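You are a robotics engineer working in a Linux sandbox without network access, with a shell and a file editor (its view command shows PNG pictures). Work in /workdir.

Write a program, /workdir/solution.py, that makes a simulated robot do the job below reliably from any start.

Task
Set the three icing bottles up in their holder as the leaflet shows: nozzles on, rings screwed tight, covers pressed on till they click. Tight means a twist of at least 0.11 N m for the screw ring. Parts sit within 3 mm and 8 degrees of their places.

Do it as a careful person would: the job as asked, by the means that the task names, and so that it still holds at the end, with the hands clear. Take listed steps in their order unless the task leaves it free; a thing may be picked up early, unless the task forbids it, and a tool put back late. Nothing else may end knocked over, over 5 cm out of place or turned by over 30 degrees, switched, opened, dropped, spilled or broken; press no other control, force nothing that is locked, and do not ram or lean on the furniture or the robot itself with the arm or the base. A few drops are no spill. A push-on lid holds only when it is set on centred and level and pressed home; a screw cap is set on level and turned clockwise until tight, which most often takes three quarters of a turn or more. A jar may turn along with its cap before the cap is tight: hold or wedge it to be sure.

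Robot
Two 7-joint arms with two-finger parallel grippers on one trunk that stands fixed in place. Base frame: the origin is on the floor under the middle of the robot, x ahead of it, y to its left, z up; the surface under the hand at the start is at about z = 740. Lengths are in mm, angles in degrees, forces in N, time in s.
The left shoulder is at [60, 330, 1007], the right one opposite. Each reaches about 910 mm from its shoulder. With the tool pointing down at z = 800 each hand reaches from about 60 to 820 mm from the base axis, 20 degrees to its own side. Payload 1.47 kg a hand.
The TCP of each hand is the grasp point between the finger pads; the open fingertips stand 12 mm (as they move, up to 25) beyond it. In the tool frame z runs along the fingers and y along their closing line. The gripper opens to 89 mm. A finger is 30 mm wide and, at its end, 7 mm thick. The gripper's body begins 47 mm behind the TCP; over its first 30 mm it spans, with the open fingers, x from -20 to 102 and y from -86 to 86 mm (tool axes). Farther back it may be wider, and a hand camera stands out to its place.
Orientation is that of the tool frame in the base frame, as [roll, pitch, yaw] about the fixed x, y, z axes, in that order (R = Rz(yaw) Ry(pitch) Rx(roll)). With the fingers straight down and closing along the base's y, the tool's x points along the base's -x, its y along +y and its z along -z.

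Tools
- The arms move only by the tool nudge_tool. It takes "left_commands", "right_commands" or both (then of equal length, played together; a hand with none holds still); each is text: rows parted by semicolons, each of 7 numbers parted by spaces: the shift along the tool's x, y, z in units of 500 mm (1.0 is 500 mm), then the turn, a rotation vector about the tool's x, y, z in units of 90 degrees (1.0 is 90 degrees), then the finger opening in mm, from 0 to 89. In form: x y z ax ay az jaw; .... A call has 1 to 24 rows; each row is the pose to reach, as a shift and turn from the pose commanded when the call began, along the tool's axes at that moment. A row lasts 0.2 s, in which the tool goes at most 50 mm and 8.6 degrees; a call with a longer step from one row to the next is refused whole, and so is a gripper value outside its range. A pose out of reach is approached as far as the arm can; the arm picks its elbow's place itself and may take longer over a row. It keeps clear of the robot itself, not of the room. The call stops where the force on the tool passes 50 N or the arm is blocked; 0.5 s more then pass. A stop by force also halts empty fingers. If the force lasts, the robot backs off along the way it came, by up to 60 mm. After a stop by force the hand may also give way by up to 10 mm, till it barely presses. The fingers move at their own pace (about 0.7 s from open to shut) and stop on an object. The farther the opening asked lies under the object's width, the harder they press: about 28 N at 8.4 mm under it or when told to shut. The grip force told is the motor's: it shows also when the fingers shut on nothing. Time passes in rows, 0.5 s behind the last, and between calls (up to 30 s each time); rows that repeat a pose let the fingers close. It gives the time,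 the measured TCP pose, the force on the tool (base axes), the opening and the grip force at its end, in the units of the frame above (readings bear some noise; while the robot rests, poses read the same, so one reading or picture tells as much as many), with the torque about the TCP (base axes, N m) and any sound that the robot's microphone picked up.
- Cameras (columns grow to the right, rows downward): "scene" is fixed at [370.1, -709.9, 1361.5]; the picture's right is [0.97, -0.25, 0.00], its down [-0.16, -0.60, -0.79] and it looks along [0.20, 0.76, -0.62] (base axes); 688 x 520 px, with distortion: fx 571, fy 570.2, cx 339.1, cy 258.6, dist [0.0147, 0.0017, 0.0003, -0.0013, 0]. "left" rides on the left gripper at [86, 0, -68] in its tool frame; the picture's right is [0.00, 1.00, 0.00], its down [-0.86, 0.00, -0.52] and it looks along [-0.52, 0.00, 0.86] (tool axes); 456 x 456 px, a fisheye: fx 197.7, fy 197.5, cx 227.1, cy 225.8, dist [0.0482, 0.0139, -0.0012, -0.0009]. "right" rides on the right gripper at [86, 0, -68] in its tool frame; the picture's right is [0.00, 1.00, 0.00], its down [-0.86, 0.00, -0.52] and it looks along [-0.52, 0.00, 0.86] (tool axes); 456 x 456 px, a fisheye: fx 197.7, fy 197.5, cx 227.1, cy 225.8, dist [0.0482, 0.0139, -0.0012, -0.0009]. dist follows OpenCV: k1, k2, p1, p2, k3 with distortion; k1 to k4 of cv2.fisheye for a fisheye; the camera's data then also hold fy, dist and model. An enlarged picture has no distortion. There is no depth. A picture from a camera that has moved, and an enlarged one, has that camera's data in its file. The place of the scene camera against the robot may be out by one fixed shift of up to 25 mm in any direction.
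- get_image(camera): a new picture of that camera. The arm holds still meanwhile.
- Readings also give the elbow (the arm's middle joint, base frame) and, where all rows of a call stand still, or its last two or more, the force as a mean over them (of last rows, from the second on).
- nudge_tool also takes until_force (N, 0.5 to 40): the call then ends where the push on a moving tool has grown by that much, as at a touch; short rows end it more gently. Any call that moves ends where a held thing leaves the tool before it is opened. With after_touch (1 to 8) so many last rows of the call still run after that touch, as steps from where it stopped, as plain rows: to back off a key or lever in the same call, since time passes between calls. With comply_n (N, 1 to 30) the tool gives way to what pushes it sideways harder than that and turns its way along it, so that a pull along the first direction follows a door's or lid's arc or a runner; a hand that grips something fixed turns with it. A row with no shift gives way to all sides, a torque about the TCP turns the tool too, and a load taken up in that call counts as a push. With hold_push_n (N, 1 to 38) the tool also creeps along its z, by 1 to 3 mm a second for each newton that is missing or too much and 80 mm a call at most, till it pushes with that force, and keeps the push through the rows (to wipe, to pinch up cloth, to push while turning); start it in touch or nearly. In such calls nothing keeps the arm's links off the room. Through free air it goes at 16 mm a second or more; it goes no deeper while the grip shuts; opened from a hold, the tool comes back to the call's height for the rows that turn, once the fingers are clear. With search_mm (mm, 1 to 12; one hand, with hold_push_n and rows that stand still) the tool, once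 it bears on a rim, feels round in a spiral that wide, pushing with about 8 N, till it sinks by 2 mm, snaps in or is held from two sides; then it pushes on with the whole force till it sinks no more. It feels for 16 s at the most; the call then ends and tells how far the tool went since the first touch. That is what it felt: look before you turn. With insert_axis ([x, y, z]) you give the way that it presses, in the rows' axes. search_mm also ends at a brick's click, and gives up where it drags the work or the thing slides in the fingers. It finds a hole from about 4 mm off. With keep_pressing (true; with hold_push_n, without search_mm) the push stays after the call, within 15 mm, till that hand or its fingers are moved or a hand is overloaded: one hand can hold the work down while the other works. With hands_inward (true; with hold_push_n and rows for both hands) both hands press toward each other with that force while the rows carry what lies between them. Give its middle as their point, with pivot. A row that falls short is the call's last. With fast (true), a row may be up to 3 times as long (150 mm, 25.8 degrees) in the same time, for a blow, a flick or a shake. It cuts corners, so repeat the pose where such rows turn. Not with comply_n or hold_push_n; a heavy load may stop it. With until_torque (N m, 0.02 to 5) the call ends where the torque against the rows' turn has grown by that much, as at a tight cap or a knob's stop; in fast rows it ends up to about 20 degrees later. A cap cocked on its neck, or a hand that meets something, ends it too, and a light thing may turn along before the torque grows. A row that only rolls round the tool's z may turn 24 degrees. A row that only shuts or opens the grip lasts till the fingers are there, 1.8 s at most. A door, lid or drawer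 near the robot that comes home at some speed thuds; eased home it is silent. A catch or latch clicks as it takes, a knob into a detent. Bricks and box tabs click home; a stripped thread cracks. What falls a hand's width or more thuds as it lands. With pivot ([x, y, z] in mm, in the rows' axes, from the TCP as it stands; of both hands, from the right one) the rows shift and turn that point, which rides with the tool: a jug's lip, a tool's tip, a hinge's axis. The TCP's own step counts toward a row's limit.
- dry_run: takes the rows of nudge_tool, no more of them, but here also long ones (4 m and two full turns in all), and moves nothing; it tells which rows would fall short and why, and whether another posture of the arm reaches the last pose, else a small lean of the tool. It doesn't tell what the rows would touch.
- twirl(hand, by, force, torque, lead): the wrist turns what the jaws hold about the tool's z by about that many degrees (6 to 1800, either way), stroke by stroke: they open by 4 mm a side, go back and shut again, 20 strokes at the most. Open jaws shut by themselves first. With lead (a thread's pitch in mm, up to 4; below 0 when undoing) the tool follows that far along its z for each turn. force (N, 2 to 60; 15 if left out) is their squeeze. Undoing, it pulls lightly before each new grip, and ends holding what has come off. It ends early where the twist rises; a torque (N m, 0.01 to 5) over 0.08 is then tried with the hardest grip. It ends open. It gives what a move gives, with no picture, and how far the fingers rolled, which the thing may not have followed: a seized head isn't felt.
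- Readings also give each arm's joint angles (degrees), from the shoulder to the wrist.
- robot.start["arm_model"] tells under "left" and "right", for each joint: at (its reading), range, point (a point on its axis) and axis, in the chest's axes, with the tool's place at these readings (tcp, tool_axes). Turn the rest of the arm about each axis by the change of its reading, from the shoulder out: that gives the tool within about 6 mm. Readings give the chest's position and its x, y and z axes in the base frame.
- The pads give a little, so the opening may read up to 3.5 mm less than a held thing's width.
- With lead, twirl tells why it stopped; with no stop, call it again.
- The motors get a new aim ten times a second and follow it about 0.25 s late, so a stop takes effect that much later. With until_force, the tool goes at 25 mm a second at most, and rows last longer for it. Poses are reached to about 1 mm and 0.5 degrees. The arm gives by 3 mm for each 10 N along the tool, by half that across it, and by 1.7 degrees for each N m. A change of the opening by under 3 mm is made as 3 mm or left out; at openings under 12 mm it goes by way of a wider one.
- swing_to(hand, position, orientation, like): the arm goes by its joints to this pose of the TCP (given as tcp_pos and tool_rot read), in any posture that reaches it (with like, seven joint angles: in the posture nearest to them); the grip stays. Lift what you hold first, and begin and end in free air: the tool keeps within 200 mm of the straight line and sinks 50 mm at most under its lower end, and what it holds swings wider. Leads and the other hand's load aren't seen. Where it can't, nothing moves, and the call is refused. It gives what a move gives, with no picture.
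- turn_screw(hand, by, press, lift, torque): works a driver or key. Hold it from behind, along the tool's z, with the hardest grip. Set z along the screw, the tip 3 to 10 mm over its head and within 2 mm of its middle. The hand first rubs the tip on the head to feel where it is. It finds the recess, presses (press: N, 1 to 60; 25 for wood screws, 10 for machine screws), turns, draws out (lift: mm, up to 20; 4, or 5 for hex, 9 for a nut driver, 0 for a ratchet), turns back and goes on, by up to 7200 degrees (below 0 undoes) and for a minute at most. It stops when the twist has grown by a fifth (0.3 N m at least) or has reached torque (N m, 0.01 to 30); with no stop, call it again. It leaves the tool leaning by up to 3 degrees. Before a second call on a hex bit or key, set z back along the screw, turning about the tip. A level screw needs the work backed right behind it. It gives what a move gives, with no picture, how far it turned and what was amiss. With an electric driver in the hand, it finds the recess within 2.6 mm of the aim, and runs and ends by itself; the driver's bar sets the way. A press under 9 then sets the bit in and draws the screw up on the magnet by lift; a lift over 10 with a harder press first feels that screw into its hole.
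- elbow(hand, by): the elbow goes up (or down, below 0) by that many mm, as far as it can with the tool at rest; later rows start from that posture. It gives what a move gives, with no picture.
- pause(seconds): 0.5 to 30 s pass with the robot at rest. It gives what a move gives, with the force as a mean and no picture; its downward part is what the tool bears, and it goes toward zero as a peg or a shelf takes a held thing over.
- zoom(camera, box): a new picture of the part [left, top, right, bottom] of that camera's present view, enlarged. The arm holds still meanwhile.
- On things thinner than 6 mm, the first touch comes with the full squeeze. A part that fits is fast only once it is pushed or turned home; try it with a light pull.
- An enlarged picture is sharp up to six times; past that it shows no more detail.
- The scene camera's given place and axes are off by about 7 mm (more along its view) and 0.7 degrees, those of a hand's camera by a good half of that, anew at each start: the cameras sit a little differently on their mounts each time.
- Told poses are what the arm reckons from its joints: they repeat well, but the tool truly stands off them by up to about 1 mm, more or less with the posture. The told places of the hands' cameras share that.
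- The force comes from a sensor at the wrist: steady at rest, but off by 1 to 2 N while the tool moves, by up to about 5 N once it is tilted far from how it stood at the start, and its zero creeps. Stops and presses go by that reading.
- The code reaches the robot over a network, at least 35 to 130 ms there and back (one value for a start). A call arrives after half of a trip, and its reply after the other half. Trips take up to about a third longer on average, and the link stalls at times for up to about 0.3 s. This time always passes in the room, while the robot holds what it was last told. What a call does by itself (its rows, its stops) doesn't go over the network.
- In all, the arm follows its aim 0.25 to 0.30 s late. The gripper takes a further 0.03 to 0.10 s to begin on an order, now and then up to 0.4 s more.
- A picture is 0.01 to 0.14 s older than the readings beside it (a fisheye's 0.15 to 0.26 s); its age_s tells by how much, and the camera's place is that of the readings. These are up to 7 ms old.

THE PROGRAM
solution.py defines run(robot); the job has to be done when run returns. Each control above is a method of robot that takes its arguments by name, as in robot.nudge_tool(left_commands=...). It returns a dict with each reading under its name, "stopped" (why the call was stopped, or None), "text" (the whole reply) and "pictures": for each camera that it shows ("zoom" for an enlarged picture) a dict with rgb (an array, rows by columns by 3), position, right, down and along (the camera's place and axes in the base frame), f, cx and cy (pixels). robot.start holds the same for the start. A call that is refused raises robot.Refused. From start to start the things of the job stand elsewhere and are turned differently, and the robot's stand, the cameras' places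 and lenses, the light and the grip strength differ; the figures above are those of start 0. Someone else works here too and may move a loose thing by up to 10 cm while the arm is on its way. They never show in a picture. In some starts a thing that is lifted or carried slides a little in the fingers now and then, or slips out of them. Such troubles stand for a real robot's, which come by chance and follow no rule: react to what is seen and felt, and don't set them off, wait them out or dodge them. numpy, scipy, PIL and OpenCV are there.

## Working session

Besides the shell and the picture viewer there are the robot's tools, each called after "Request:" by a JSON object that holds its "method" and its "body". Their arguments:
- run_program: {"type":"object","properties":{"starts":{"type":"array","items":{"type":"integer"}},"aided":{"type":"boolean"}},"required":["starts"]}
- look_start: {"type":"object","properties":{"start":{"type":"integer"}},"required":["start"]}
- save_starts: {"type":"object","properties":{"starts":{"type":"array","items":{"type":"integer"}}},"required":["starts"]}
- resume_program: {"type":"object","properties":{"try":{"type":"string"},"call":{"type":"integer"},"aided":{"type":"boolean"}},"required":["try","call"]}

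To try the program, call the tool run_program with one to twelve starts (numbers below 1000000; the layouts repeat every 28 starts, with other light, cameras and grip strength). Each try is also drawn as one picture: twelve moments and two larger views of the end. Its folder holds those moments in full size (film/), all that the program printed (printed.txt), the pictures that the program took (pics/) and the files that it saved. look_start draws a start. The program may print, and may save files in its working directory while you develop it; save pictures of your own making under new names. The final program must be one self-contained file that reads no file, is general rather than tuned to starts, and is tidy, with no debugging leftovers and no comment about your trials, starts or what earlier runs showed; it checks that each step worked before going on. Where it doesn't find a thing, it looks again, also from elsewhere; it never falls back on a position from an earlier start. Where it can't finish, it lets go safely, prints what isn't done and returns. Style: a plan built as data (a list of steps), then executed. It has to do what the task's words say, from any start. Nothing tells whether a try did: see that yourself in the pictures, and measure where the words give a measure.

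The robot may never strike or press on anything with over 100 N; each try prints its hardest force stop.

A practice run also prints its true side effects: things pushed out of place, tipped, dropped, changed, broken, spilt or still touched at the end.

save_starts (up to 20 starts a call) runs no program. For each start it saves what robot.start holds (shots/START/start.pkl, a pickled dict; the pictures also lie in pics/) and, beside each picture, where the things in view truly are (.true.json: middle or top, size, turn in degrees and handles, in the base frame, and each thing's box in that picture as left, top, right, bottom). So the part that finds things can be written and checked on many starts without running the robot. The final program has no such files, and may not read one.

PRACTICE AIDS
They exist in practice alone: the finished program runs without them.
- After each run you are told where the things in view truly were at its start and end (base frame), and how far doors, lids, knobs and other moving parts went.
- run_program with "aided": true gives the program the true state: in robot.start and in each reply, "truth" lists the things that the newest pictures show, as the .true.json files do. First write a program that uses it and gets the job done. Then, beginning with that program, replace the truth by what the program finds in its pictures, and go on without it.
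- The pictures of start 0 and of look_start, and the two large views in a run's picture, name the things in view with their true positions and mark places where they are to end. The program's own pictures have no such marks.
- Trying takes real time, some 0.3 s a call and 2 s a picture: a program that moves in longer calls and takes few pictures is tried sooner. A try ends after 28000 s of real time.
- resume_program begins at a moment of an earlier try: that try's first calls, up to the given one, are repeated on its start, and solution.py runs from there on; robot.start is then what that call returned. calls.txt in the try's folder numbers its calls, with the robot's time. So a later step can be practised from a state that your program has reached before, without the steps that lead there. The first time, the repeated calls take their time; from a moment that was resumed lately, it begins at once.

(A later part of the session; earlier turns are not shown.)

Request:
{"method": "run_program", "body": {"starts": [157,158,159,160,161,162,163,164,165,166,167,168], "aided": true}}

```text
start 157: the program ran to its end; ended at 887 s after 613 calls; force stops 0; side effects: none; picture: runs/038_start157/film.png
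truly, at the start (base frame, mm): bottle holder middle [649.0, 90.0, 755.0], turned -93.0 degrees; icing bottle middle [627.0, 357.0, 791.0], turned 81.0 degrees; round nozzle middle [645.0, 288.0, 758.0], turned 118.0 degrees; icing bottle middle [746.0, 339.0, 791.0], turned 46.0 degrees; star nozzle middle [446.0, 247.0, 759.0], turned -121.0 degrees; icing bottle middle [758.0, 223.0, 791.0], turned 13.0 degrees; grass nozzle middle [560.0, 123.0, 756.0], turned 150.0 degrees; screw ring middle [770.0, -26.0, 753.0], turned 12.0 degrees; nozzle cover middle [646.0, -135.0, 756.0], turned -96.0 degrees; screw ring middle [744.0, 57.0, 753.0], turned 74.0 degrees; nozzle cover middle [513.0, -25.0, 756.0], turned -53.0 degrees; screw ring middle [547.0, 66.0, 753.0], turned -163.0 degrees; nozzle cover middle [729.0, -135.0, 756.0], turned 18.0 degrees; stitch wheel middle [568.0, -228.0, 763.0], turned -90.0 degrees; edge wheel middle [568.0, -312.0, 763.0], turned -90.0 degrees; wavy wheel middle [658.0, -228.0, 763.0], turned -90.0 degrees
truly, at the end (base frame, mm): bottle holder middle [647.0, 91.0, 755.0], turned -93.0 degrees; icing bottle middle [652.0, 176.0, 797.0], turned -12.0 degrees; round nozzle middle [652.0, 175.0, 856.0], turned -80.0 degrees; icing bottle middle [646.0, 91.0, 797.0], turned -152.0 degrees; star nozzle middle [646.0, 91.0, 857.0], turned 53.0 degrees; icing bottle middle [643.0, 7.0, 797.0], turned 142.0 degrees; grass nozzle middle [643.0, 7.0, 854.0], turned -65.0 degrees; screw ring middle [652.0, 176.0, 836.0], turned -111.0 degrees; nozzle cover middle [652.0, 176.0, 864.0], turned -177.0 degrees; screw ring middle [646.0, 91.0, 836.0], turned -84.0 degrees; nozzle cover middle [646.0, 91.0, 864.0], turned 161.0 degrees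; screw ring middle [643.0, 7.0, 836.0], turned 11.0 degrees; nozzle cover middle [643.0, 7.0, 864.0], turned 166.0 degrees; folded blue t-shirt middle [588.0, 571.0, 771.0], turned -89.0 degrees; folded blue t-shirt middle [598.0, 575.0, 750.0], turned -91.0 degrees; edge wheel middle [568.0, -312.0, 763.0], turned -90.0 degrees
All done.

start 158: the program ran to its end; ended at 327 s after 225 calls; force stops 17, the hardest at 70 N; side effects: icing bottle red is still touched; icing ring red is still touched; picture: runs/038_start158/film.png
truly, at the start (base frame, mm): bottle holder middle [567.0, 52.0, 755.0], turned 93.0 degrees; icing bottle middle [670.0, -131.0, 791.0], turned -115.0 degrees; round nozzle middle [412.0, -184.0, 758.0], turned 180.0 degrees; icing bottle middle [720.0, 46.0, 791.0], turned -169.0 degrees; star nozzle middle [541.0, 239.0, 759.0], turned -167.0 degrees; icing bottle middle [458.0, 186.0, 791.0], turned 30.0 degrees; grass nozzle middle [677.0, 169.0, 756.0], turned 51.0 degrees; screw ring middle [458.0, 35.0, 753.0], turned 10.0 degrees; nozzle cover middle [575.0, -180.0, 756.0], turned 115.0 degrees; screw ring middle [716.0, -60.0, 753.0], turned 63.0 degrees; nozzle cover middle [501.0, -285.0, 756.0], turned -175.0 degrees; screw ring middle [376.0, -89.0, 753.0], turned 85.0 degrees; nozzle cover middle [476.0, -202.0, 756.0], turned -160.0 degrees; stitch wheel middle [518.0, -378.0, 763.0], turned -90.0 degrees; folded blue t-shirt middle [538.0, 421.0, 771.0], turned -89.0 degrees; folded blue t-shirt middle [548.0, 425.0, 750.0], turned -91.0 degrees
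truly, at the end (base frame, mm): bottle holder middle [567.0, 53.0, 755.0], turned 94.0 degrees; icing bottle middle [444.0, 116.0, 791.0], turned -95.0 degrees; round nozzle middle [443.0, 116.0, 850.0], turned -69.0 degrees; icing bottle middle [567.0, 53.0, 797.0], turned 132.0 degrees; star nozzle middle [567.0, 53.0, 857.0], turned -122.0 degrees; icing bottle middle [561.0, 138.0, 797.0], turned 1.0 degrees; grass nozzle middle [561.0, 138.0, 854.0], turned 21.0 degrees; screw ring middle [444.0, 116.0, 839.0], turned 52.0 degrees; nozzle cover middle [575.0, -180.0, 756.0], turned 115.0 degrees; screw ring middle [716.0, -60.0, 753.0], turned 63.0 degrees; nozzle cover middle [501.0, -285.0, 756.0], turned -175.0 degrees; screw ring middle [376.0, -89.0, 753.0], turned 85.0 degrees; nozzle cover middle [476.0, -202.0, 756.0], turned -160.0 degrees; folded blue t-shirt middle [538.0, 421.0, 771.0], turned -89.0 degrees; folded blue t-shirt middle [548.0, 425.0, 750.0], turned -91.0 degrees
mount red round: the arm was stopped: stopped in row 9 (right hand): the force on the tool passed its limit at 50 N (the readings are from after the stop); the commanded pose is now the measured one
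taking stock: the red ring can't be put down
taking stock: the red ring can't be put down
taking stock: the red ring can't be put down
withdrawing: the red ring can't be put down
Not done: mount red round, mount red ring, screw red ring, mount blue ring, screw blue ring, mount green ring, screw green ring, mount red cover, press red cover, mount blue cover, press blue cover, mount green cover, press green cover, inspect

start 159: the program ran to its end; ended at 687 s after 456 calls; force stops 15, the hardest at 64 N; side effects: icing ring green is still touched; picture: runs/038_start159/film.png
truly, at the start (base frame, mm): bottle holder middle [413.0, 113.0, 755.0], turned 93.0 degrees; icing bottle middle [754.0, 378.0, 791.0], turned -153.0 degrees; round nozzle middle [668.0, 168.0, 758.0], turned 25.0 degrees; icing bottle middle [643.0, 100.0, 791.0], turned 107.0 degrees; star nozzle middle [742.0, 150.0, 759.0], turned -97.0 degrees; icing bottle middle [626.0, 286.0, 791.0], turned -94.0 degrees; grass nozzle middle [445.0, 321.0, 756.0], turned 153.0 degrees; screw ring middle [589.0, -125.0, 753.0], turned 19.0 degrees; nozzle cover middle [751.0, 5.0, 756.0], turned 92.0 degrees; screw ring middle [723.0, 72.0, 753.0], turned 139.0 degrees; nozzle cover middle [588.0, 181.0, 756.0], turned 165.0 degrees; screw ring middle [666.0, -135.0, 753.0], turned -150.0 degrees; nozzle cover middle [460.0, -131.0, 756.0], turned -140.0 degrees; stitch wheel middle [568.0, -228.0, 763.0], turned -90.0 degrees; edge wheel middle [568.0, -312.0, 763.0], turned -90.0 degrees; wavy wheel middle [658.0, -228.0, 763.0], turned -90.0 degrees
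truly, at the end (base frame, mm): bottle holder middle [411.0, 113.0, 755.0], turned 92.0 degrees; icing bottle middle [415.0, 28.0, 797.0], turned -49.0 degrees; round nozzle middle [415.0, 28.0, 856.0], turned 159.0 degrees; icing bottle middle [410.0, 112.0, 797.0], turned -82.0 degrees; star nozzle middle [410.0, 112.0, 857.0], turned 15.0 degrees; icing bottle middle [642.0, 70.0, 762.0], turned 148.0 degrees; grass nozzle middle [636.0, -8.0, 750.0], turned 110.0 degrees; screw ring middle [415.0, 28.0, 836.0], turned -52.0 degrees; nozzle cover middle [751.0, 5.0, 756.0], turned 92.0 degrees; screw ring middle [410.0, 112.0, 836.0], turned -95.0 degrees; nozzle cover middle [588.0, 185.0, 756.0], turned 100.0 degrees; screw ring middle [550.0, -108.0, 780.0], turned 139.0 degrees; nozzle cover middle [460.0, -131.0, 756.0], turned -140.0 degrees; stitch wheel middle [568.0, -228.0, 763.0], turned -90.0 degrees; wavy wheel middle [658.0, -228.0, 763.0], turned -90.0 degrees; wheel peg board middle [658.0, -270.0, 758.0], turned -90.0 degrees
mount red ring: the red ring is not where it was
mount green ring: the arm was stopped: stopped in row 14 (right hand): the force on the tool passed its limit at 50 N (the readings are from after the stop); the commanded pose is now the measured one
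taking stock: the green ring can't be put down
taking stock: the green ring can't be put down
taking stock: the green ring can't be put down
withdrawing: the green ring can't be put down
Not done: mount green ring, screw green ring, mount red cover, press red cover, mount blue cover, press blue cover, mount green cover, press green cover, inspect

start 160: the program ran to its end; ended at 1345 s after 809 calls; force stops 0; side effects: none; picture: runs/038_start160/film.png
truly, at the start (base frame, mm): bottle holder middle [614.0, -48.0, 755.0], turned -86.0 degrees; icing bottle middle [631.0, 152.0, 791.0], turned -79.0 degrees; round nozzle middle [558.0, 204.0, 758.0], turned 143.0 degrees; icing bottle middle [440.0, 217.0, 791.0], turned -81.0 degrees; star nozzle middle [518.0, -38.0, 759.0], turned 110.0 degrees; icing bottle middle [737.0, 138.0, 791.0], turned 70.0 degrees; grass nozzle middle [408.0, 99.0, 756.0], turned 125.0 degrees; screw ring middle [475.0, -220.0, 753.0], turned 81.0 degrees; nozzle cover middle [458.0, -95.0, 756.0], turned -141.0 degrees; screw ring middle [735.0, 53.0, 753.0], turned 94.0 degrees; nozzle cover middle [321.0, -126.0, 756.0], turned 101.0 degrees; screw ring middle [410.0, -23.0, 753.0], turned -81.0 degrees; nozzle cover middle [477.0, 58.0, 756.0], turned 18.0 degrees; folded blue t-shirt middle [538.0, 420.0, 771.0], turned -89.0 degrees; folded blue t-shirt middle [548.0, 424.0, 750.0], turned -91.0 degrees; stitch wheel middle [518.0, -378.0, 763.0], turned -90.0 degrees
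truly, at the end (base frame, mm): bottle holder middle [614.0, -48.0, 755.0], turned -86.0 degrees; icing bottle middle [609.0, 36.0, 797.0], turned 109.0 degrees; round nozzle middle [609.0, 36.0, 856.0], turned -94.0 degrees; icing bottle middle [615.0, -47.0, 797.0], turned -65.0 degrees; star nozzle middle [670.0, -2.0, 763.0], turned -94.0 degrees; icing bottle middle [620.0, -132.0, 797.0], turned -164.0 degrees; grass nozzle middle [620.0, -131.0, 854.0], turned -48.0 degrees; screw ring middle [609.0, 36.0, 836.0], turned -111.0 degrees; nozzle cover middle [609.0, 36.0, 864.0], turned 143.0 degrees; screw ring middle [735.0, 53.0, 753.0], turned 94.0 degrees; nozzle cover middle [321.0, -126.0, 756.0], turned 101.0 degrees; screw ring middle [620.0, -132.0, 836.0], turned 60.0 degrees; nozzle cover middle [620.0, -132.0, 864.0], turned -7.0 degrees; edge wheel middle [518.0, -462.0, 763.0], turned -90.0 degrees; folded blue t-shirt middle [538.0, 420.0, 771.0], turned -89.0 degrees; stitch wheel middle [518.0, -378.0, 763.0], turned -90.0 degrees
truly, parts that move: light switch rocker turns from -7 (shut) to 7 (open) degrees: 7 at the start, 7 to 7 on the way, 7 at the end
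mount blue star: the star nozzle was not found
mount blue star: the star nozzle was not found
mount blue star: the star nozzle was not found
mount blue star: the star nozzle was not found
mount blue star: the star nozzle was not found
mount blue star: the star nozzle was not found
mount blue star: the star nozzle was not found
mount blue star: the star nozzle was not found
mount blue star: the star nozzle was not found
mount blue star: the star nozzle was not found
mount blue star: the star nozzle was not found
mount green cover: the green cover is not where it was
Not done: mount blue star, mount blue ring, screw blue ring, mount blue cover, press blue cover

start 161: the program ran to its end; ended at 995 s after 644 calls; force stops 0; side effects: none; picture: runs/038_start161/film.png
truly, at the start (base frame, mm): bottle holder middle [403.0, 26.0, 755.0], turned 165.0 degrees; icing bottle middle [411.0, 185.0, 791.0], turned -33.0 degrees; round nozzle middle [498.0, 225.0, 758.0], turned 31.0 degrees; icing bottle middle [569.0, 248.0, 791.0], turned -151.0 degrees; star nozzle middle [661.0, 164.0, 759.0], turned 15.0 degrees; icing bottle middle [659.0, 23.0, 791.0], turned 97.0 degrees; grass nozzle middle [666.0, 330.0, 756.0], turned -88.0 degrees; screw ring middle [426.0, -165.0, 753.0], turned 7.0 degrees; nozzle cover middle [674.0, 102.0, 756.0], turned 79.0 degrees; screw ring middle [586.0, -53.0, 753.0], turned -161.0 degrees; nozzle cover middle [656.0, -113.0, 756.0], turned 157.0 degrees; screw ring middle [526.0, -185.0, 753.0], turned 16.0 degrees; nozzle cover middle [586.0, 71.0, 756.0], turned 118.0 degrees; stitch wheel middle [518.0, -278.0, 763.0], turned -90.0 degrees; wavy wheel middle [608.0, -278.0, 763.0], turned -90.0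 degrees; folded blue t-shirt middle [538.0, 521.0, 771.0], turned -89.0 degrees
truly, at the end (base frame, mm): bottle holder middle [401.0, 25.0, 755.0], turned 164.0 degrees; icing bottle middle [483.0, 2.0, 797.0], turned -174.0 degrees; round nozzle middle [483.0, 3.0, 856.0], turned -88.0 degrees; icing bottle middle [401.0, 24.0, 797.0], turned -37.0 degrees; star nozzle middle [401.0, 24.0, 857.0], turned -110.0 degrees; icing bottle middle [319.0, 47.0, 797.0], turned -9.0 degrees; grass nozzle middle [319.0, 47.0, 854.0], turned -162.0 degrees; screw ring middle [483.0, 2.0, 836.0], turned 151.0 degrees; nozzle cover middle [483.0, 2.0, 864.0], turned 89.0 degrees; screw ring middle [401.0, 24.0, 836.0], turned 34.0 degrees; nozzle cover middle [401.0, 24.0, 864.0], turned 166.0 degrees; screw ring middle [319.0, 47.0, 836.0], turned 151.0 degrees; nozzle cover middle [319.0, 47.0, 864.0], turned -161.0 degrees; folded blue t-shirt middle [538.0, 521.0, 771.0], turned -89.0 degrees; folded blue t-shirt middle [548.0, 525.0, 750.0], turned -91.0 degrees; edge wheel middle [518.0, -362.0, 763.0], turned -90.0 degrees
All done.

start 162: the program ran to its end; ended at 1172 s after 693 calls; force stops 17, the hardest at 71 N; side effects: icing bottle red is still touched; icing ring red is still touched; picture: runs/038_start162/film.png
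truly, at the start (base frame, mm): bottle holder middle [659.0, -17.0, 755.0], turned -92.0 degrees; icing bottle middle [525.0, 262.0, 791.0], turned -76.0 degrees; round nozzle middle [496.0, 99.0, 758.0], turned -139.0 degrees; icing bottle middle [749.0, 199.0, 791.0], turned 88.0 degrees; star nozzle middle [755.0, -41.0, 759.0], turned -5.0 degrees; icing bottle middle [572.0, 32.0, 791.0], turned 175.0 degrees; grass nozzle middle [450.0, 190.0, 756.0], turned 82.0 degrees; screw ring middle [365.0, -112.0, 753.0], turned -101.0 degrees; nozzle cover middle [747.0, -243.0, 756.0], turned -46.0 degrees; screw ring middle [774.0, 45.0, 753.0], turned -128.0 degrees; nozzle cover middle [578.0, -207.0, 756.0], turned 77.0 degrees; screw ring middle [436.0, 4.0, 753.0], turned -20.0 degrees; nozzle cover middle [510.0, -114.0, 756.0], turned -88.0 degrees; stitch wheel middle [568.0, -328.0, 763.0], turned -90.0 degrees; edge wheel middle [568.0, -412.0, 763.0], turned -90.0 degrees; wavy wheel middle [658.0, -328.0, 763.0], turned -90.0 degrees
truly, at the end (base frame, mm): bottle holder middle [659.0, -17.0, 755.0], turned -92.0 degrees; icing bottle middle [415.0, 21.0, 791.0], turned 14.0 degrees; round nozzle middle [415.0, 22.0, 850.0], turned -105.0 degrees; icing bottle middle [577.0, -89.0, 774.0], turned 83.0 degrees; star nozzle middle [755.0, -41.0, 759.0], turned -5.0 degrees; icing bottle middle [657.0, -102.0, 797.0], turned -170.0 degrees; grass nozzle middle [657.0, -102.0, 854.0], turned 81.0 degrees; screw ring middle [415.0, 22.0, 840.0], turned -48.0 degrees; nozzle cover middle [747.0, -243.0, 756.0], turned -46.0 degrees; screw ring middle [774.0, 45.0, 753.0], turned -128.0 degrees; nozzle cover middle [578.0, -207.0, 756.0], turned 77.0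 degrees; screw ring middle [437.0, 69.0, 753.0], turned -58.0 degrees; nozzle cover middle [506.0, -114.0, 756.0], turned -153.0 degrees; stitch wheel middle [568.0, -328.0, 763.0], turned -90.0 degrees; edge wheel middle [568.0, -412.0, 763.0], turned -90.0 degrees; wavy wheel middle [658.0, -328.0, 763.0], turned -90.0 degrees
mount red bottle: the red bottle is not in the fingers as it should be
mount blue bottle: the blue bottle was not found
mount blue bottle: the blue bottle is not where it was
mount blue bottle: the blue bottle was not found
mount blue bottle: the blue bottle was not found
mount blue bottle: the blue bottle was not found
mount blue bottle: the blue bottle was not found
mount blue bottle: the blue bottle was not found
mount blue bottle: the blue bottle was not found
mount blue bottle: the blue bottle was not found
mount blue bottle: the blue bottle was not found
mount blue bottle: the blue bottle was not found
mount red round: the blue bottle is not where it was
mount red round: the arm was stopped: stopped in row 9 (left hand): the force on the tool passed its limit at 50 N (the readings are from after the stop); the commanded pose is now the measured one
taking stock: the red ring can't be put down
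taking stock: the red ring can't be put down
taking stock: the red ring can't be put down
withdrawing: the red ring can't be put down
Not done: mount blue bottle, mount red round, mount blue star, mount red ring, screw red ring, mount blue ring, screw blue ring, mount green ring, screw green ring, mount red cover, press red cover, mount blue cover, press blue cover, mount green cover, press green cover, inspect

start 163: the program ran to its end; ended at 1168 s after 752 calls; force stops 0; side effects: none; picture: runs/038_start163/film.png
truly, at the start (base frame, mm): bottle holder middle [598.0, 65.0, 755.0], turned -90.0 degrees; icing bottle middle [534.0, 275.0, 791.0], turned 149.0 degrees; round nozzle middle [636.0, 275.0, 758.0], turned 170.0 degrees; icing bottle middle [691.0, 141.0, 791.0], turned -74.0 degrees; star nozzle middle [482.0, 200.0, 759.0], turned 117.0 degrees; icing bottle middle [415.0, 57.0, 791.0], turned 123.0 degrees; grass nozzle middle [481.0, 2.0, 756.0], turned 154.0 degrees; screw ring middle [422.0, -155.0, 753.0], turned -156.0 degrees; nozzle cover middle [369.0, -46.0, 756.0], turned 84.0 degrees; screw ring middle [609.0, -147.0, 753.0], turned -153.0 degrees; nozzle cover middle [480.0, -83.0, 756.0], turned 84.0 degrees; screw ring middle [699.0, -67.0, 753.0], turned -80.0 degrees; nozzle cover middle [698.0, -2.0, 756.0], turned -6.0 degrees; stitch wheel middle [518.0, -278.0, 763.0], turned -90.0 degrees; wavy wheel middle [608.0, -278.0, 763.0], turned -90.0 degrees; edge wheel middle [518.0, -362.0, 763.0], turned -90.0 degrees
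truly, at the end (base frame, mm): bottle holder middle [599.0, 65.0, 755.0], turned -90.0 degrees; icing bottle middle [599.0, 150.0, 797.0], turned 2.0 degrees; round nozzle middle [599.0, 151.0, 856.0], turned 58.0 degrees; icing bottle middle [599.0, 65.0, 797.0], turned 118.0 degrees; star nozzle middle [599.0, 66.0, 857.0], turned -95.0 degrees; icing bottle middle [598.0, -19.0, 797.0], turned -79.0 degrees; grass nozzle middle [598.0, -20.0, 854.0], turned -77.0 degrees; screw ring middle [599.0, 150.0, 836.0], turned -119.0 degrees; nozzle cover middle [599.0, 150.0, 864.0], turned 162.0 degrees; screw ring middle [599.0, 65.0, 836.0], turned -19.0 degrees; nozzle cover middle [599.0, 65.0, 864.0], turned -49.0 degrees; screw ring middle [598.0, -19.0, 836.0], turned 49.0 degrees; nozzle cover middle [598.0, -19.0, 864.0], turned -143.0 degrees; folded blue t-shirt middle [538.0, 521.0, 771.0], turned -89.0 degrees; folded blue t-shirt middle [548.0, 525.0, 750.0], turned -91.0 degrees; short dowel straw middle [500.0, -759.0, 789.0], turned 90.0 degrees
truly, parts that move: light switch rocker turns from -7 (shut) to 7 (open) degrees: 7 at the start, 7 to 7 on the way, 7 at the end
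mount red bottle: the red bottle is not in the fingers as it should be
mount blue ring: the blue ring is not where it was
mount blue cover: the blue cover can't be put down from this grip
All done.

start 164: the program ran to its end; ended at 1027 s after 665 calls; force stops 0; side effects: none; picture: runs/038_start164/film.png
truly, at the start (base frame, mm): bottle holder middle [595.0, -22.0, 755.0], turned -88.0 degrees; icing bottle middle [698.0, 94.0, 791.0], turned 62.0 degrees; round nozzle middle [374.0, 190.0, 758.0], turned -78.0 degrees; icing bottle middle [545.0, 164.0, 791.0], turned -106.0 degrees; star nozzle middle [711.0, -23.0, 759.0], turned 128.0 degrees; icing bottle middle [494.0, -32.0, 791.0], turned -176.0 degrees; grass nozzle middle [460.0, 172.0, 756.0], turned 66.0 degrees; screw ring middle [371.0, -68.0, 753.0], turned 102.0 degrees; nozzle cover middle [740.0, -101.0, 756.0], turned 88.0 degrees; screw ring middle [671.0, -217.0, 753.0], turned -56.0 degrees; nozzle cover middle [688.0, -128.0, 756.0], turned 95.0 degrees; screw ring middle [571.0, -215.0, 753.0], turned -170.0 degrees; nozzle cover middle [302.0, -124.0, 756.0], turned 1.0 degrees; stitch wheel middle [518.0, -378.0, 763.0], turned -90.0 degrees; folded blue t-shirt middle [538.0, 421.0, 771.0], turned -89.0 degrees; wavy wheel middle [608.0, -378.0, 763.0], turned -90.0 degrees
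truly, at the end (base frame, mm): bottle holder middle [594.0, -19.0, 755.0], turned -89.0 degrees; icing bottle middle [593.0, 65.0, 797.0], turned -92.0 degrees; round nozzle middle [593.0, 64.0, 856.0], turned 173.0 degrees; icing bottle middle [594.0, -19.0, 797.0], turned 69.0 degrees; star nozzle middle [594.0, -20.0, 857.0], turned -28.0 degrees; icing bottle middle [596.0, -104.0, 797.0], turned 131.0 degrees; grass nozzle middle [595.0, -103.0, 854.0], turned -6.0 degrees; screw ring middle [593.0, 65.0, 836.0], turned -35.0 degrees; nozzle cover middle [593.0, 65.0, 864.0], turned 163.0 degrees; screw ring middle [594.0, -19.0, 836.0], turned 105.0 degrees; nozzle cover middle [594.0, -19.0, 864.0], turned 170.0 degrees; screw ring middle [596.0, -104.0, 836.0], turned 22.0 degrees; nozzle cover middle [596.0, -104.0, 864.0], turned -168.0 degrees; edge wheel middle [518.0, -462.0, 763.0], turned -90.0 degrees; folded blue t-shirt middle [538.0, 421.0, 771.0], turned -89.0 degrees; stitch wheel middle [518.0, -378.0, 763.0], turned -90.0 degrees
All done.

start 165: the program ran to its end; ended at 580 s after 379 calls; force stops 17, the hardest at 71 N; side effects: icing bottle blue is still touched; icing ring blue is still touched; picture: runs/038_start165/film.png
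truly, at the start (base frame, mm): bottle holder middle [588.0, 9.0, 755.0], turned -86.0 degrees; icing bottle middle [601.0, 190.0, 791.0], turned 119.0 degrees; round nozzle middle [532.0, -190.0, 758.0], turned -176.0 degrees; icing bottle middle [521.0, 194.0, 791.0], turned 101.0 degrees; star nozzle middle [486.0, 52.0, 759.0], turned 113.0 degrees; icing bottle middle [752.0, 240.0, 791.0], turned -15.0 degrees; grass nozzle middle [385.0, 31.0, 756.0], turned -36.0 degrees; screw ring middle [637.0, -227.0, 753.0], turned 16.0 degrees; nozzle cover middle [396.0, -153.0, 756.0], turned -77.0 degrees; screw ring middle [681.0, 74.0, 753.0], turned -119.0 degrees; nozzle cover middle [679.0, 5.0, 756.0], turned -100.0 degrees; screw ring middle [327.0, -232.0, 753.0], turned 103.0 degrees; nozzle cover middle [483.0, -52.0, 756.0], turned -73.0 degrees; stitch wheel middle [518.0, -328.0, 763.0], turned -90.0 degrees; folded blue t-shirt middle [538.0, 471.0, 771.0], turned -89.0 degrees; folded blue t-shirt middle [548.0, 475.0, 750.0], turned -91.0 degrees
truly, at the end (base frame, mm): bottle holder middle [588.0, 9.0, 755.0], turned -86.0 degrees; icing bottle middle [583.0, 93.0, 797.0], turned 130.0 degrees; round nozzle middle [582.0, 93.0, 856.0], turned 105.0 degrees; icing bottle middle [467.0, 103.0, 791.0], turned 21.0 degrees; star nozzle middle [467.0, 103.0, 851.0], turned 78.0 degrees; icing bottle middle [594.0, -75.0, 797.0], turned -74.0 degrees; grass nozzle middle [594.0, -75.0, 854.0], turned -20.0 degrees; screw ring middle [583.0, 93.0, 836.0], turned -107.0 degrees; nozzle cover middle [396.0, -153.0, 756.0], turned -77.0 degrees; screw ring middle [466.0, 103.0, 841.0], turned -178.0 degrees; nozzle cover middle [679.0, 5.0, 756.0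], turned -100.0 degrees; screw ring middle [327.0, -232.0, 753.0], turned 103.0 degrees; nozzle cover middle [483.0, -52.0, 756.0], turned -73.0 degrees; folded blue t-shirt middle [538.0, 471.0, 771.0], turned -89.0 degrees; folded blue t-shirt middle [548.0, 475.0, 750.0], turned -91.0 degrees; piping leaflet middle [848.0, -34.0, 873.0], turned -92.0 degrees
mount red bottle: the red bottle was not found
mount blue star: the arm was stopped: stopped in row 9 (right hand): the force on the tool passed its limit at 50 N (the readings are from after the stop); the commanded pose is now the measured one
taking stock: the blue ring can't be put down
taking stock: the blue ring can't be put down
taking stock: the blue ring can't be put down
withdrawing: the blue ring can't be put down
Not done: mount blue star, mount blue ring, screw blue ring, mount green ring, screw green ring, mount red cover, press red cover, mount blue cover, press blue cover, mount green cover, press green cover, inspect

start 166: the program ran to its end; ended at 1373 s after 964 calls; force stops 0; side effects: none; picture: runs/038_start166/film.png
truly, at the start (base frame, mm): bottle holder middle [737.0, 89.0, 755.0], turned 5.0 degrees; icing bottle middle [616.0, 306.0, 791.0], turned 87.0 degrees; round nozzle middle [812.0, 286.0, 758.0], turned 129.0 degrees; icing bottle middle [530.0, 206.0, 791.0], turned -171.0 degrees; star nozzle middle [619.0, 218.0, 759.0], turned -55.0 degrees; icing bottle middle [522.0, 132.0, 791.0], turned 150.0 degrees; grass nozzle middle [557.0, 335.0, 756.0], turned -118.0 degrees; screw ring middle [757.0, 205.0, 753.0], turned 19.0 degrees; nozzle cover middle [546.0, 27.0, 756.0], turned -33.0 degrees; screw ring middle [468.0, 1.0, 753.0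], turned -155.0 degrees; nozzle cover middle [751.0, -158.0, 756.0], turned 96.0 degrees; screw ring middle [601.0, -76.0, 753.0], turned -16.0 degrees; nozzle cover middle [495.0, -160.0, 756.0], turned 99.0 degrees; stitch wheel middle [618.0, -278.0, 763.0], turned -90.0 degrees; folded blue t-shirt middle [638.0, 521.0, 771.0], turned -89.0 degrees; wavy wheel middle [708.0, -278.0, 763.0], turned -90.0 degrees
truly, at the end (base frame, mm): bottle holder middle [738.0, 89.0, 755.0], turned 4.0 degrees; icing bottle middle [653.0, 83.0, 797.0], turned -35.0 degrees; round nozzle middle [653.0, 83.0, 856.0], turned -22.0 degrees; icing bottle middle [738.0, 90.0, 797.0], turned 171.0 degrees; star nozzle middle [738.0, 89.0, 857.0], turned -121.0 degrees; icing bottle middle [822.0, 96.0, 797.0], turned 179.0 degrees; grass nozzle middle [822.0, 95.0, 854.0], turned 100.0 degrees; screw ring middle [653.0, 83.0, 836.0], turned -84.0 degrees; nozzle cover middle [653.0, 83.0, 864.0], turned 124.0 degrees; screw ring middle [738.0, 90.0, 836.0], turned 142.0 degrees; nozzle cover middle [738.0, 90.0, 864.0], turned -92.0 degrees; screw ring middle [822.0, 96.0, 836.0], turned -48.0 degrees; nozzle cover middle [822.0, 96.0, 864.0], turned 101.0 degrees; folded blue t-shirt middle [638.0, 521.0, 771.0], turned -89.0 degrees
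mount blue ring: the blue ring is not where it was
All done.

start 167: the program ran to its end; ended at 1070 s after 654 calls; force stops 0; side effects: none; picture: runs/038_start167/film.png
truly, at the start (base frame, mm): bottle holder middle [531.0, 14.0, 755.0], turned 154.0 degrees; icing bottle middle [576.0, 171.0, 791.0], turned 112.0 degrees; round nozzle middle [700.0, 141.0, 758.0], turned 85.0 degrees; icing bottle middle [407.0, 186.0, 791.0], turned -138.0 degrees; star nozzle middle [645.0, 194.0, 759.0], turned 150.0 degrees; icing bottle middle [724.0, 243.0, 791.0], turned 116.0 degrees; grass nozzle middle [740.0, 74.0, 756.0], turned -135.0 degrees; screw ring middle [702.0, -89.0, 753.0], turned 104.0 degrees; nozzle cover middle [739.0, -185.0, 756.0], turned -19.0 degrees; screw ring middle [535.0, -168.0, 753.0], turned 147.0 degrees; nozzle cover middle [515.0, -242.0, 756.0], turned -116.0 degrees; screw ring middle [772.0, -104.0, 753.0], turned 20.0 degrees; nozzle cover middle [631.0, -200.0, 756.0], turned -6.0 degrees; stitch wheel middle [568.0, -328.0, 763.0], turned -90.0 degrees; wavy wheel middle [658.0, -328.0, 763.0], turned -90.0 degrees; edge wheel middle [568.0, -412.0, 763.0], turned -90.0 degrees
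truly, at the end (base frame, mm): bottle holder middle [531.0, 15.0, 755.0], turned 156.0 degrees; icing bottle middle [608.0, -21.0, 797.0], turned -25.0 degrees; round nozzle middle [608.0, -20.0, 856.0], turned -57.0 degrees; icing bottle middle [530.0, 14.0, 797.0], turned 68.0 degrees; star nozzle middle [529.0, 14.0, 857.0], turned -20.0 degrees; icing bottle middle [452.0, 48.0, 797.0], turned -17.0 degrees; grass nozzle middle [453.0, 48.0, 854.0], turned 80.0 degrees; screw ring middle [608.0, -21.0, 836.0], turned -39.0 degrees; nozzle cover middle [608.0, -21.0, 864.0], turned -53.0 degrees; screw ring middle [530.0, 14.0, 836.0], turned -82.0 degrees; nozzle cover middle [530.0, 14.0, 864.0], turned -101.0 degrees; screw ring middle [452.0, 48.0, 836.0], turned 63.0 degrees; nozzle cover middle [452.0, 48.0, 864.0], turned 169.0 degrees; folded blue t-shirt middle [588.0, 471.0, 771.0], turned -89.0 degrees; edge wheel middle [568.0, -412.0, 763.0], turned -90.0 degrees; folded blue t-shirt middle [598.0, 475.0, 750.0], turned -91.0 degrees
All done.

start 168: the program ran to its end; ended at 1244 s after 738 calls; force stops 0; side effects: none; picture: runs/038_start168/film.png
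truly, at the start (base frame, mm): bottle holder middle [583.0, -33.0, 755.0], turned -77.0 degrees; icing bottle middle [702.0, -19.0, 791.0], turned 134.0 degrees; round nozzle middle [406.0, -76.0, 758.0], turned -54.0 degrees; icing bottle middle [716.0, 154.0, 791.0], turned 59.0 degrees; star nozzle middle [470.0, 100.0, 759.0], turned -79.0 degrees; icing bottle middle [359.0, 27.0, 791.0], turned 150.0 degrees; grass nozzle middle [517.0, 227.0, 756.0], turned 128.0 degrees; screw ring middle [418.0, -331.0, 753.0], turned -176.0 degrees; nozzle cover middle [680.0, -254.0, 756.0], turned -167.0 degrees; screw ring middle [591.0, -225.0, 753.0], turned 128.0 degrees; nozzle cover middle [707.0, -172.0, 756.0], turned 127.0 degrees; screw ring middle [430.0, -216.0, 753.0], turned 11.0 degrees; nozzle cover middle [456.0, -135.0, 756.0], turned 103.0 degrees; folded blue t-shirt middle [538.0, 421.0, 771.0], turned -89.0 degrees; folded blue t-shirt middle [548.0, 425.0, 750.0], turned -91.0 degrees; stitch wheel middle [518.0, -378.0, 763.0], turned -90.0 degrees
truly, at the end (base frame, mm): bottle holder middle [584.0, -35.0, 755.0], turned -78.0 degrees; icing bottle middle [510.0, -73.0, 773.0], turned 89.0 degrees; round nozzle middle [406.0, -76.0, 758.0], turned -54.0 degrees; icing bottle middle [583.0, -35.0, 797.0], turned -147.0 degrees; star nozzle middle [583.0, -36.0, 857.0], turned 119.0 degrees; icing bottle middle [602.0, -118.0, 797.0], turned -35.0 degrees; grass nozzle middle [602.0, -119.0, 854.0], turned -45.0 degrees; screw ring middle [418.0, -331.0, 753.0], turned -176.0 degrees; nozzle cover middle [680.0, -254.0, 756.0], turned -167.0 degrees; screw ring middle [583.0, -35.0, 836.0], turned 72.0 degrees; nozzle cover middle [583.0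, -35.0, 864.0], turned 157.0 degrees; screw ring middle [602.0, -118.0, 836.0], turned -162.0 degrees; nozzle cover middle [602.0, -118.0, 864.0], turned -161.0 degrees; edge wheel middle [518.0, -462.0, 763.0], turned -90.0 degrees; folded blue t-shirt middle [538.0, 421.0, 771.0], turned -89.0 degrees; stitch wheel middle [518.0, -378.0, 763.0], turned -90.0 degrees
truly, parts that move: light switch rocker turns from -7 (shut) to 7 (open) degrees: 7 at the start, 7 to 7 on the way, 7 at the end
mount red bottle: the red bottle was not found
mount red bottle: the red bottle was not found
mount red bottle: the red bottle was not found
mount red bottle: the red bottle was not found
mount red bottle: the red bottle was not found
mount red bottle: the red bottle was not found
mount red bottle: the red bottle was not found
mount red bottle: the red bottle was not found
mount red bottle: the red bottle was not found
mount red bottle: the red bottle was not found
mount red bottle: the red bottle was not found
Not done: mount red bottle, mount red round, mount red ring, screw red ring, mount red cover, press red cover
```

```bash
cd /workdir; for s in 157 158 159 161 163 164 165 166 167; do echo "#### $s"; grep -h "ODD\|find_caught\|put_aside\|TROUBLE in [mt]\|perches.*False\|perches(.* ring\|perches(.* cover" runs/038_start$s/log.txt | cut -c1-150 | head -16; done
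```

```text
#### 157
  ODD blue ring on green
      -> perches(blue ring) False mounted=False like=0.13 tilt=False 
      find_caught blue ring 0.56 ([644.6, 5.5, 836.0], 0, 'err=[-0.4, 0.5, -0.0] ttilt=0')
  put_aside(blue ring) 
  ODD red cover on own
      -> perches(red cover) True mounted=True like=0.06 tilt=0.0 err=[-0.2, -0.8, -0.1] ttilt=0
#### 158
  ODD red ring on own
    -> perches(round nozzle) False mounted=True like=0.22 tilt=False err=[2.1, 3.0, 0.0] ttilt=0
      find_caught red ring 0.46 ([571.4, -30.8, 844.4], 1, 'err=[0.4, 0.2, 0.4] ttilt=0')
      -> perches(round nozzle) False mounted=False like=0.3 tilt=False 
      find_caught round nozzle 0.09 ([564.0, 138.1, 855.7], 0, 'err=[-7.0, 169.1, -0.3] ttilt=0')
  put_aside(red ring) 
    TROUBLE in put_aside(red ring) the arm was stopped: stopped in row 9 (right hand): the force on the tool passed its limit at 50 N (the readings ar
  TROUBLE in mount(round nozzle) the arm was stopped: stopped in row 9 (right hand): the force on the tool passed its limit at 50 N (the readings are 
  TROUBLE in take_stock() the red ring can't be put down 
  TROUBLE in take_stock() the red ring can't be put down 
  TROUBLE in take_stock() the red ring can't be put down 
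#### 159
  ODD red bottle on blue
      -> perches(red bottle) False mounted=False like=0.12 tilt=False err=[-1.8, -2.2, -6.0] ttilt=0
      find_caught red bottle 0.56 ([412.6, 112.4, 796.7], 0, 'err=[-0.4, -0.6, -0.3] ttilt=0')
    TROUBLE in take(red ring) the red ring is not where it was 
  TROUBLE in mount(red ring) the red ring is not where it was 
  ODD green ring on own
    -> perches(grass nozzle) False mounted=True like=0.29 tilt=False err=[-0.6, -1.1, 0.2] ttilt=0
      find_caught green ring 0.49 ([406.3, 196.8, 844.3], 0, 'err=[-0.7, -1.2, 0.3] ttilt=0')
  put_aside(green ring) 
    TROUBLE in put_aside(green ring) the arm was stopped: stopped in row 14 (right hand): the force on the tool passed its limit at 50 N (the readings
  TROUBLE in mount(green ring) the arm was stopped: stopped in row 14 (right hand): the force on the tool passed its limit at 50 N (the readings are f
  TROUBLE in take_stock() the green ring can't be put down 
  TROUBLE in take_stock() the green ring can't be put down 
  TROUBLE in take_stock() the green ring can't be put down 
#### 161
  ODD round nozzle on blue
      -> perches(round nozzle) False mounted=False like=0.11 tilt=False 
      find_caught round nozzle 0.56 ([402.9, 25.3, 856.0], 0, 'err=[-0.1, -0.7, -0.0] ttilt=0')
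  put_aside(round nozzle) 
  ODD blue cover on green
      -> perches(blue cover) False mounted=False like=0.54 tilt=False 
      find_caught blue cover 0.58 ([318.8, 47.7, 865.3], 0, 'err=[-0.2, -0.3, 0.3] ttilt=0')
  put_aside(blue cover) 
#### 163
  TROUBLE in mount(red bottle) the red bottle is not in the fingers as it should be 
    TROUBLE in take(blue ring) the blue ring is not where it was 
  TROUBLE in mount(blue ring) the blue ring is not where it was 
  ODD green ring lean 70
  ODD: no way
  ODD blue cover on own slant
      -> perches(blue cover) False mounted=False like=0.45 tilt=False 
      find_caught blue cover 0.56 ([602.4, 107.1, 823.4], 79, 'err=[0.4, -0.9, -0.6] ttilt=80')
  put_aside(blue cover) 
  TROUBLE in mount(blue cover) the blue cover can't be put down from this grip 
#### 164
  ODD blue bottle on green
      -> perches(blue bottle) False mounted=False like=0.09 tilt=False 
      find_caught blue bottle 0.58 ([599.2, -107.0, 796.8], 1, 'err=[-0.8, 0.0, -0.2] ttilt=0')
  ODD red ring on blue slant
      -> perches(red ring) False mounted=False like=0.12 tilt=False 
      find_caught red ring 0.54 ([596.9, -20.5, 836.0], 0, 'err=[-0.1, 0.5, -0.0] ttilt=0')
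  put_aside(red ring) 
#### 165
  ODD red bottle lean 65
      -> perches(red bottle) False mounted=False like=0.08 tilt=False 
      find_caught red bottle 0.05 ([681.6, -72.4, 783.4], 2, 'err=[14.6, 11.6, 8.4] ttilt=73')
  TROUBLE in mount(red bottle) the red bottle was not found 
      -> perches(red bottle) False mounted=False like=0.14 tilt=False 
      find_caught red bottle 0.42 ([667.4, -83.1, 774.7], 73, 'err=[0.4, 0.9, -0.3] ttilt=73')
  ODD blue ring on own
    -> perches(star nozzle) False mounted=True like=0.23 tilt=False err=[0.6, 2.1, -0.5] ttilt=0
    -> perches(blue bottle) False mounted=True like=0.34 tilt=False err=[-0.4, 2.1, 0.0] ttilt=0
      find_caught blue ring 0.43 ([588.6, 8.1, 844.3], 1, 'err=[-0.4, 0.1, 0.3] ttilt=0')
      find_caught star nozzle 0.29 ([554.1, 121.4, 752.9], 75, 'err=[-33.9, 113.4, -104.1] ttilt=0')
  put_aside(blue ring) 
    TROUBLE in put_aside(blue ring) the arm was stopped: stopped in row 9 (right hand): the force on the tool passed its limit at 50 N (the readings a
  TROUBLE in mount(star nozzle) the arm was stopped: stopped in row 9 (right hand): the force on the tool passed its limit at 50 N (the readings are f
  TROUBLE in take_stock() the blue ring can't be put down 
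  TROUBLE in take_stock() the blue ring can't be put down 
#### 166
  ODD red ring on green
      -> perches(red ring) False mounted=False like=0.11 tilt=False 
      find_caught red ring 0.47 ([821.9, 95.6, 837.3], 1, 'err=[-1.1, -1.4, 1.3] ttilt=0')
  put_aside(red ring) 
    TROUBLE in take(blue ring) the blue ring is not where it was 
  TROUBLE in mount(blue ring) the blue ring is not where it was 
  ODD red cover on green
      -> perches(red cover) False mounted=False like=0.41 tilt=False 
      find_caught red cover 0.55 ([820.2, 94.8, 865.7], 1, 'err=[-1.8, -1.2, 0.7] ttilt=0')
  put_aside(red cover) 
#### 167
  ODD grass nozzle lean 45
      -> perches(grass nozzle) False mounted=False like=0.1 tilt=False err=[208.2, -346.8, -11.4] ttilt=46
      find_caught grass nozzle 0.47 ([542.4, -58.4, 761.0], 46, 'err=[-0.6, -0.4, 0.0] ttilt=46')
  ODD green ring on own upside
    -> perches(grass nozzle) False mounted=True like=0.21 tilt=False err=[0.2, 0.6, 0.2] ttilt=0
      find_caught green ring 0.45 ([453.5, 48.6, 858.0], 0, 'err=[0.5, 0.6, 6.0] ttilt=180')
  put_aside(green ring) 
```

```bash
cd /workdir && for s in 160 162 168; do echo "#### $s"; grep -h "ODD\|find_caught\|put_aside\|TROUBLE in [m]\|perches.*False\|perches(.* ring\|perches(.* cover" runs/038_start$s/log.txt | cut -c1-150 | head -9; done; grep -n -A22 "put_aside" runs/038_start158/log.txt | cut -c1-250 | tail -22
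```

```text
#### 160
  ODD star nozzle lean 45
      -> perches(star nozzle) False mounted=False like=0.13 tilt=False 
      find_caught star nozzle 0.13 ([508.6, 117.5, 884.3], 84, 'err=[-161.4, 119.5, 121.3] ttilt=46')
  TROUBLE in mount(star nozzle) the star nozzle was not found 
      -> perches(star nozzle) False mounted=False like=0.13 tilt=False 
      find_caught star nozzle 0.27 ([591.9, -164.5, 882.3], 88, 'err=[-78.1, -162.5, 119.3] ttilt=46')
  TROUBLE in mount(star nozzle) the star nozzle was not found 
      -> perches(star nozzle) False mounted=False like=0.12 tilt=False 
      find_caught star nozzle 0.18 ([586.7, 106.1, 867.5], 75, 'err=[-83.3, 108.1, 104.5] ttilt=46')
#### 162
  TROUBLE in mount(red bottle) the red bottle is not in the fingers as it should be 
  ODD blue bottle lean 65
      -> perches(blue bottle) False mounted=False like=0.1 tilt=False 
      find_caught blue bottle 0.06 ([578.8, -58.9, 799.5], 2, 'err=[-7.2, 0.1, 24.5] ttilt=73')
  TROUBLE in mount(blue bottle) the blue bottle was not found 
      -> perches(blue bottle) False mounted=False like=0.09 tilt=False err=[-29.9, 1.8, -13.0] ttilt=73
      find_caught blue bottle 0.07 ([582.9, -188.5, 894.8], 3, 'err=[-3.1, -129.5, 119.8] ttilt=73')
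  TROUBLE in mount(blue bottle) the blue bottle is not where it was 
      -> perches(blue bottle) False mounted=False like=0.1 tilt=False 
#### 168
  ODD red bottle on blue slant
      -> perches(red bottle) False mounted=False like=0.1 tilt=False 
      find_caught red bottle 0.1 ([573.6, -82.5, 894.5], 1, 'err=[-14.4, -15.5, 100.5] ttilt=77')
  TROUBLE in mount(red bottle) the red bottle was not found 
      -> perches(red bottle) False mounted=False like=0.08 tilt=False 
      find_caught red bottle 0.11 ([586.9, -63.0, 823.5], 1, 'err=[-1.1, 4.0, 29.5] ttilt=77')
  TROUBLE in mount(red bottle) the red bottle was not found 
      -> perches(red bottle) False mounted=False like=0.09 tilt=False 
      find_caught red bottle 0.11 ([582.2, -63.8, 824.9], 5, 'err=[-5.8, 3.2, 30.9] ttilt=77')
401-  TROUBLE in mount(round nozzle) the arm was stopped: stopped in row 9 (right hand): the force on the tool passed its limit at 50 N (the readings are from after the stop); the commanded pose is now the measured one 
402-== take_stock() [call 193, t=280]
403-  let_go() 
404-    lay_down() 
405-      carry(20) 
406-        -> low_way(red ring) [860, 833, 833, 786]
407-        #194 280.6 nudge r n=1 d=[0.0, 0.0, 0.0] a=[0.0, 0.0, -0.0] j=0  p= [500.2, -74.0, 860.0] [-179.0, -0.3, -1.3] F= [-1.1, 0.1, 1.0] T= [-0.05, 0.08, 0.02] w= 37.5 28.6 q= [29, 14, 1, 118, 1, 47, 31]  
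408-        #195 283.2 nudge r n=10 d=[-59.6, -73.4, 74.8] a=[-1.1, -0.8, -60.7] j=0  p= [474.7, -0.8, 834.6] [177.5, -3.4, 50.7] F= [0.3, -0.1, -0.6] T= [-0.05, 0.12, 0.0] w= 37.5 27.4 q= [30, 19, 10, 117, -8, 41, -6] STOP stopped in row 10 (right h
409-        TROUBLE in carry(20) the arm was stopped: stopped in row 10 (right hand): the force on the tool passed its limit at 63 N (the readings are from after the stop); the commanded pose is now the measured one 
410-      TROUBLE in lay_down() the arm was stopped: stopped in row 10 (right hand): the force on the tool passed its limit at 63 N (the readings are from after the stop); the commanded pose is now the measured one 
411-    lay_down() 
412-      carry(20) 
413-        -> low_way(red ring) [835, 804, 786]
414-        #196 284.1 nudge r n=1 d=[-0.0, -0.0, 0.0] a=[-0.0, 0.0, 0.0] j=0  p= [474.7, -0.5, 834.6] [177.4, -3.5, 50.7] F= [0.0, -0.1, -0.3] T= [0.01, 0.02, 0.0] w= 37.5 27.4 q= [30, 19, 10, 117, -8, 40, -6]  
415-        #197 285.8 nudge r n=6 d=[52.9, -89.4, 47.7] a=[2.6, -3.4, -8.8] j=0  p= [467.5, 76.8, 834.4] [178.3, -2.9, 56.4] F= [0.5, 0.3, -0.6] T= [0.08, 0.06, 0.0] w= 37.2 28.5 q= [34, 27, 12, 105, -9, 46, -5] STOP stopped in row 6 (right hand): t
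416-        TROUBLE in carry(20) the arm was stopped: stopped in row 6 (right hand): the force on the tool passed its limit at 65 N (the readings are from after the stop); the commanded pose is now the measured one 
417-      TROUBLE in lay_down() the arm was stopped: stopped in row 6 (right hand): the force on the tool passed its limit at 65 N (the readings are from after the stop); the commanded pose is now the measured one 
418-    lay_down() 
419-      carry(20) 
420-        -> low_way(red ring) [834, 831, 806, 786]
421-        #198 286.7 nudge r n=1 d=[-0.0, -0.0, 0.0] a=[-0.0, -0.0, 0.0] j=0  p= [467.2, 76.7, 834.5] [178.2, -2.9, 56.4] F= [0.3, -0.2, 0.0] T= [0.01, 0.07, 0.0] w= 37.2 28.1 q= [34, 27, 12, 105, -9, 46, -5]  
422-        #199 289.1 nudge r n=9 d=[-153.6, 97.3, 43.7] a=[0.0, -3.8, 56.9] j=0  p= [480.4, -75.7, 834.6] [-178.0, -3.0, 3.4] F= [0.1, -0.5, 1.6] T= [-0.1, 0.08, -0.02] w= 37.2 28.1 q= [29, 13, 2, 126, 0, 38, 28] STOP stopped in row 9 (right hand):
```

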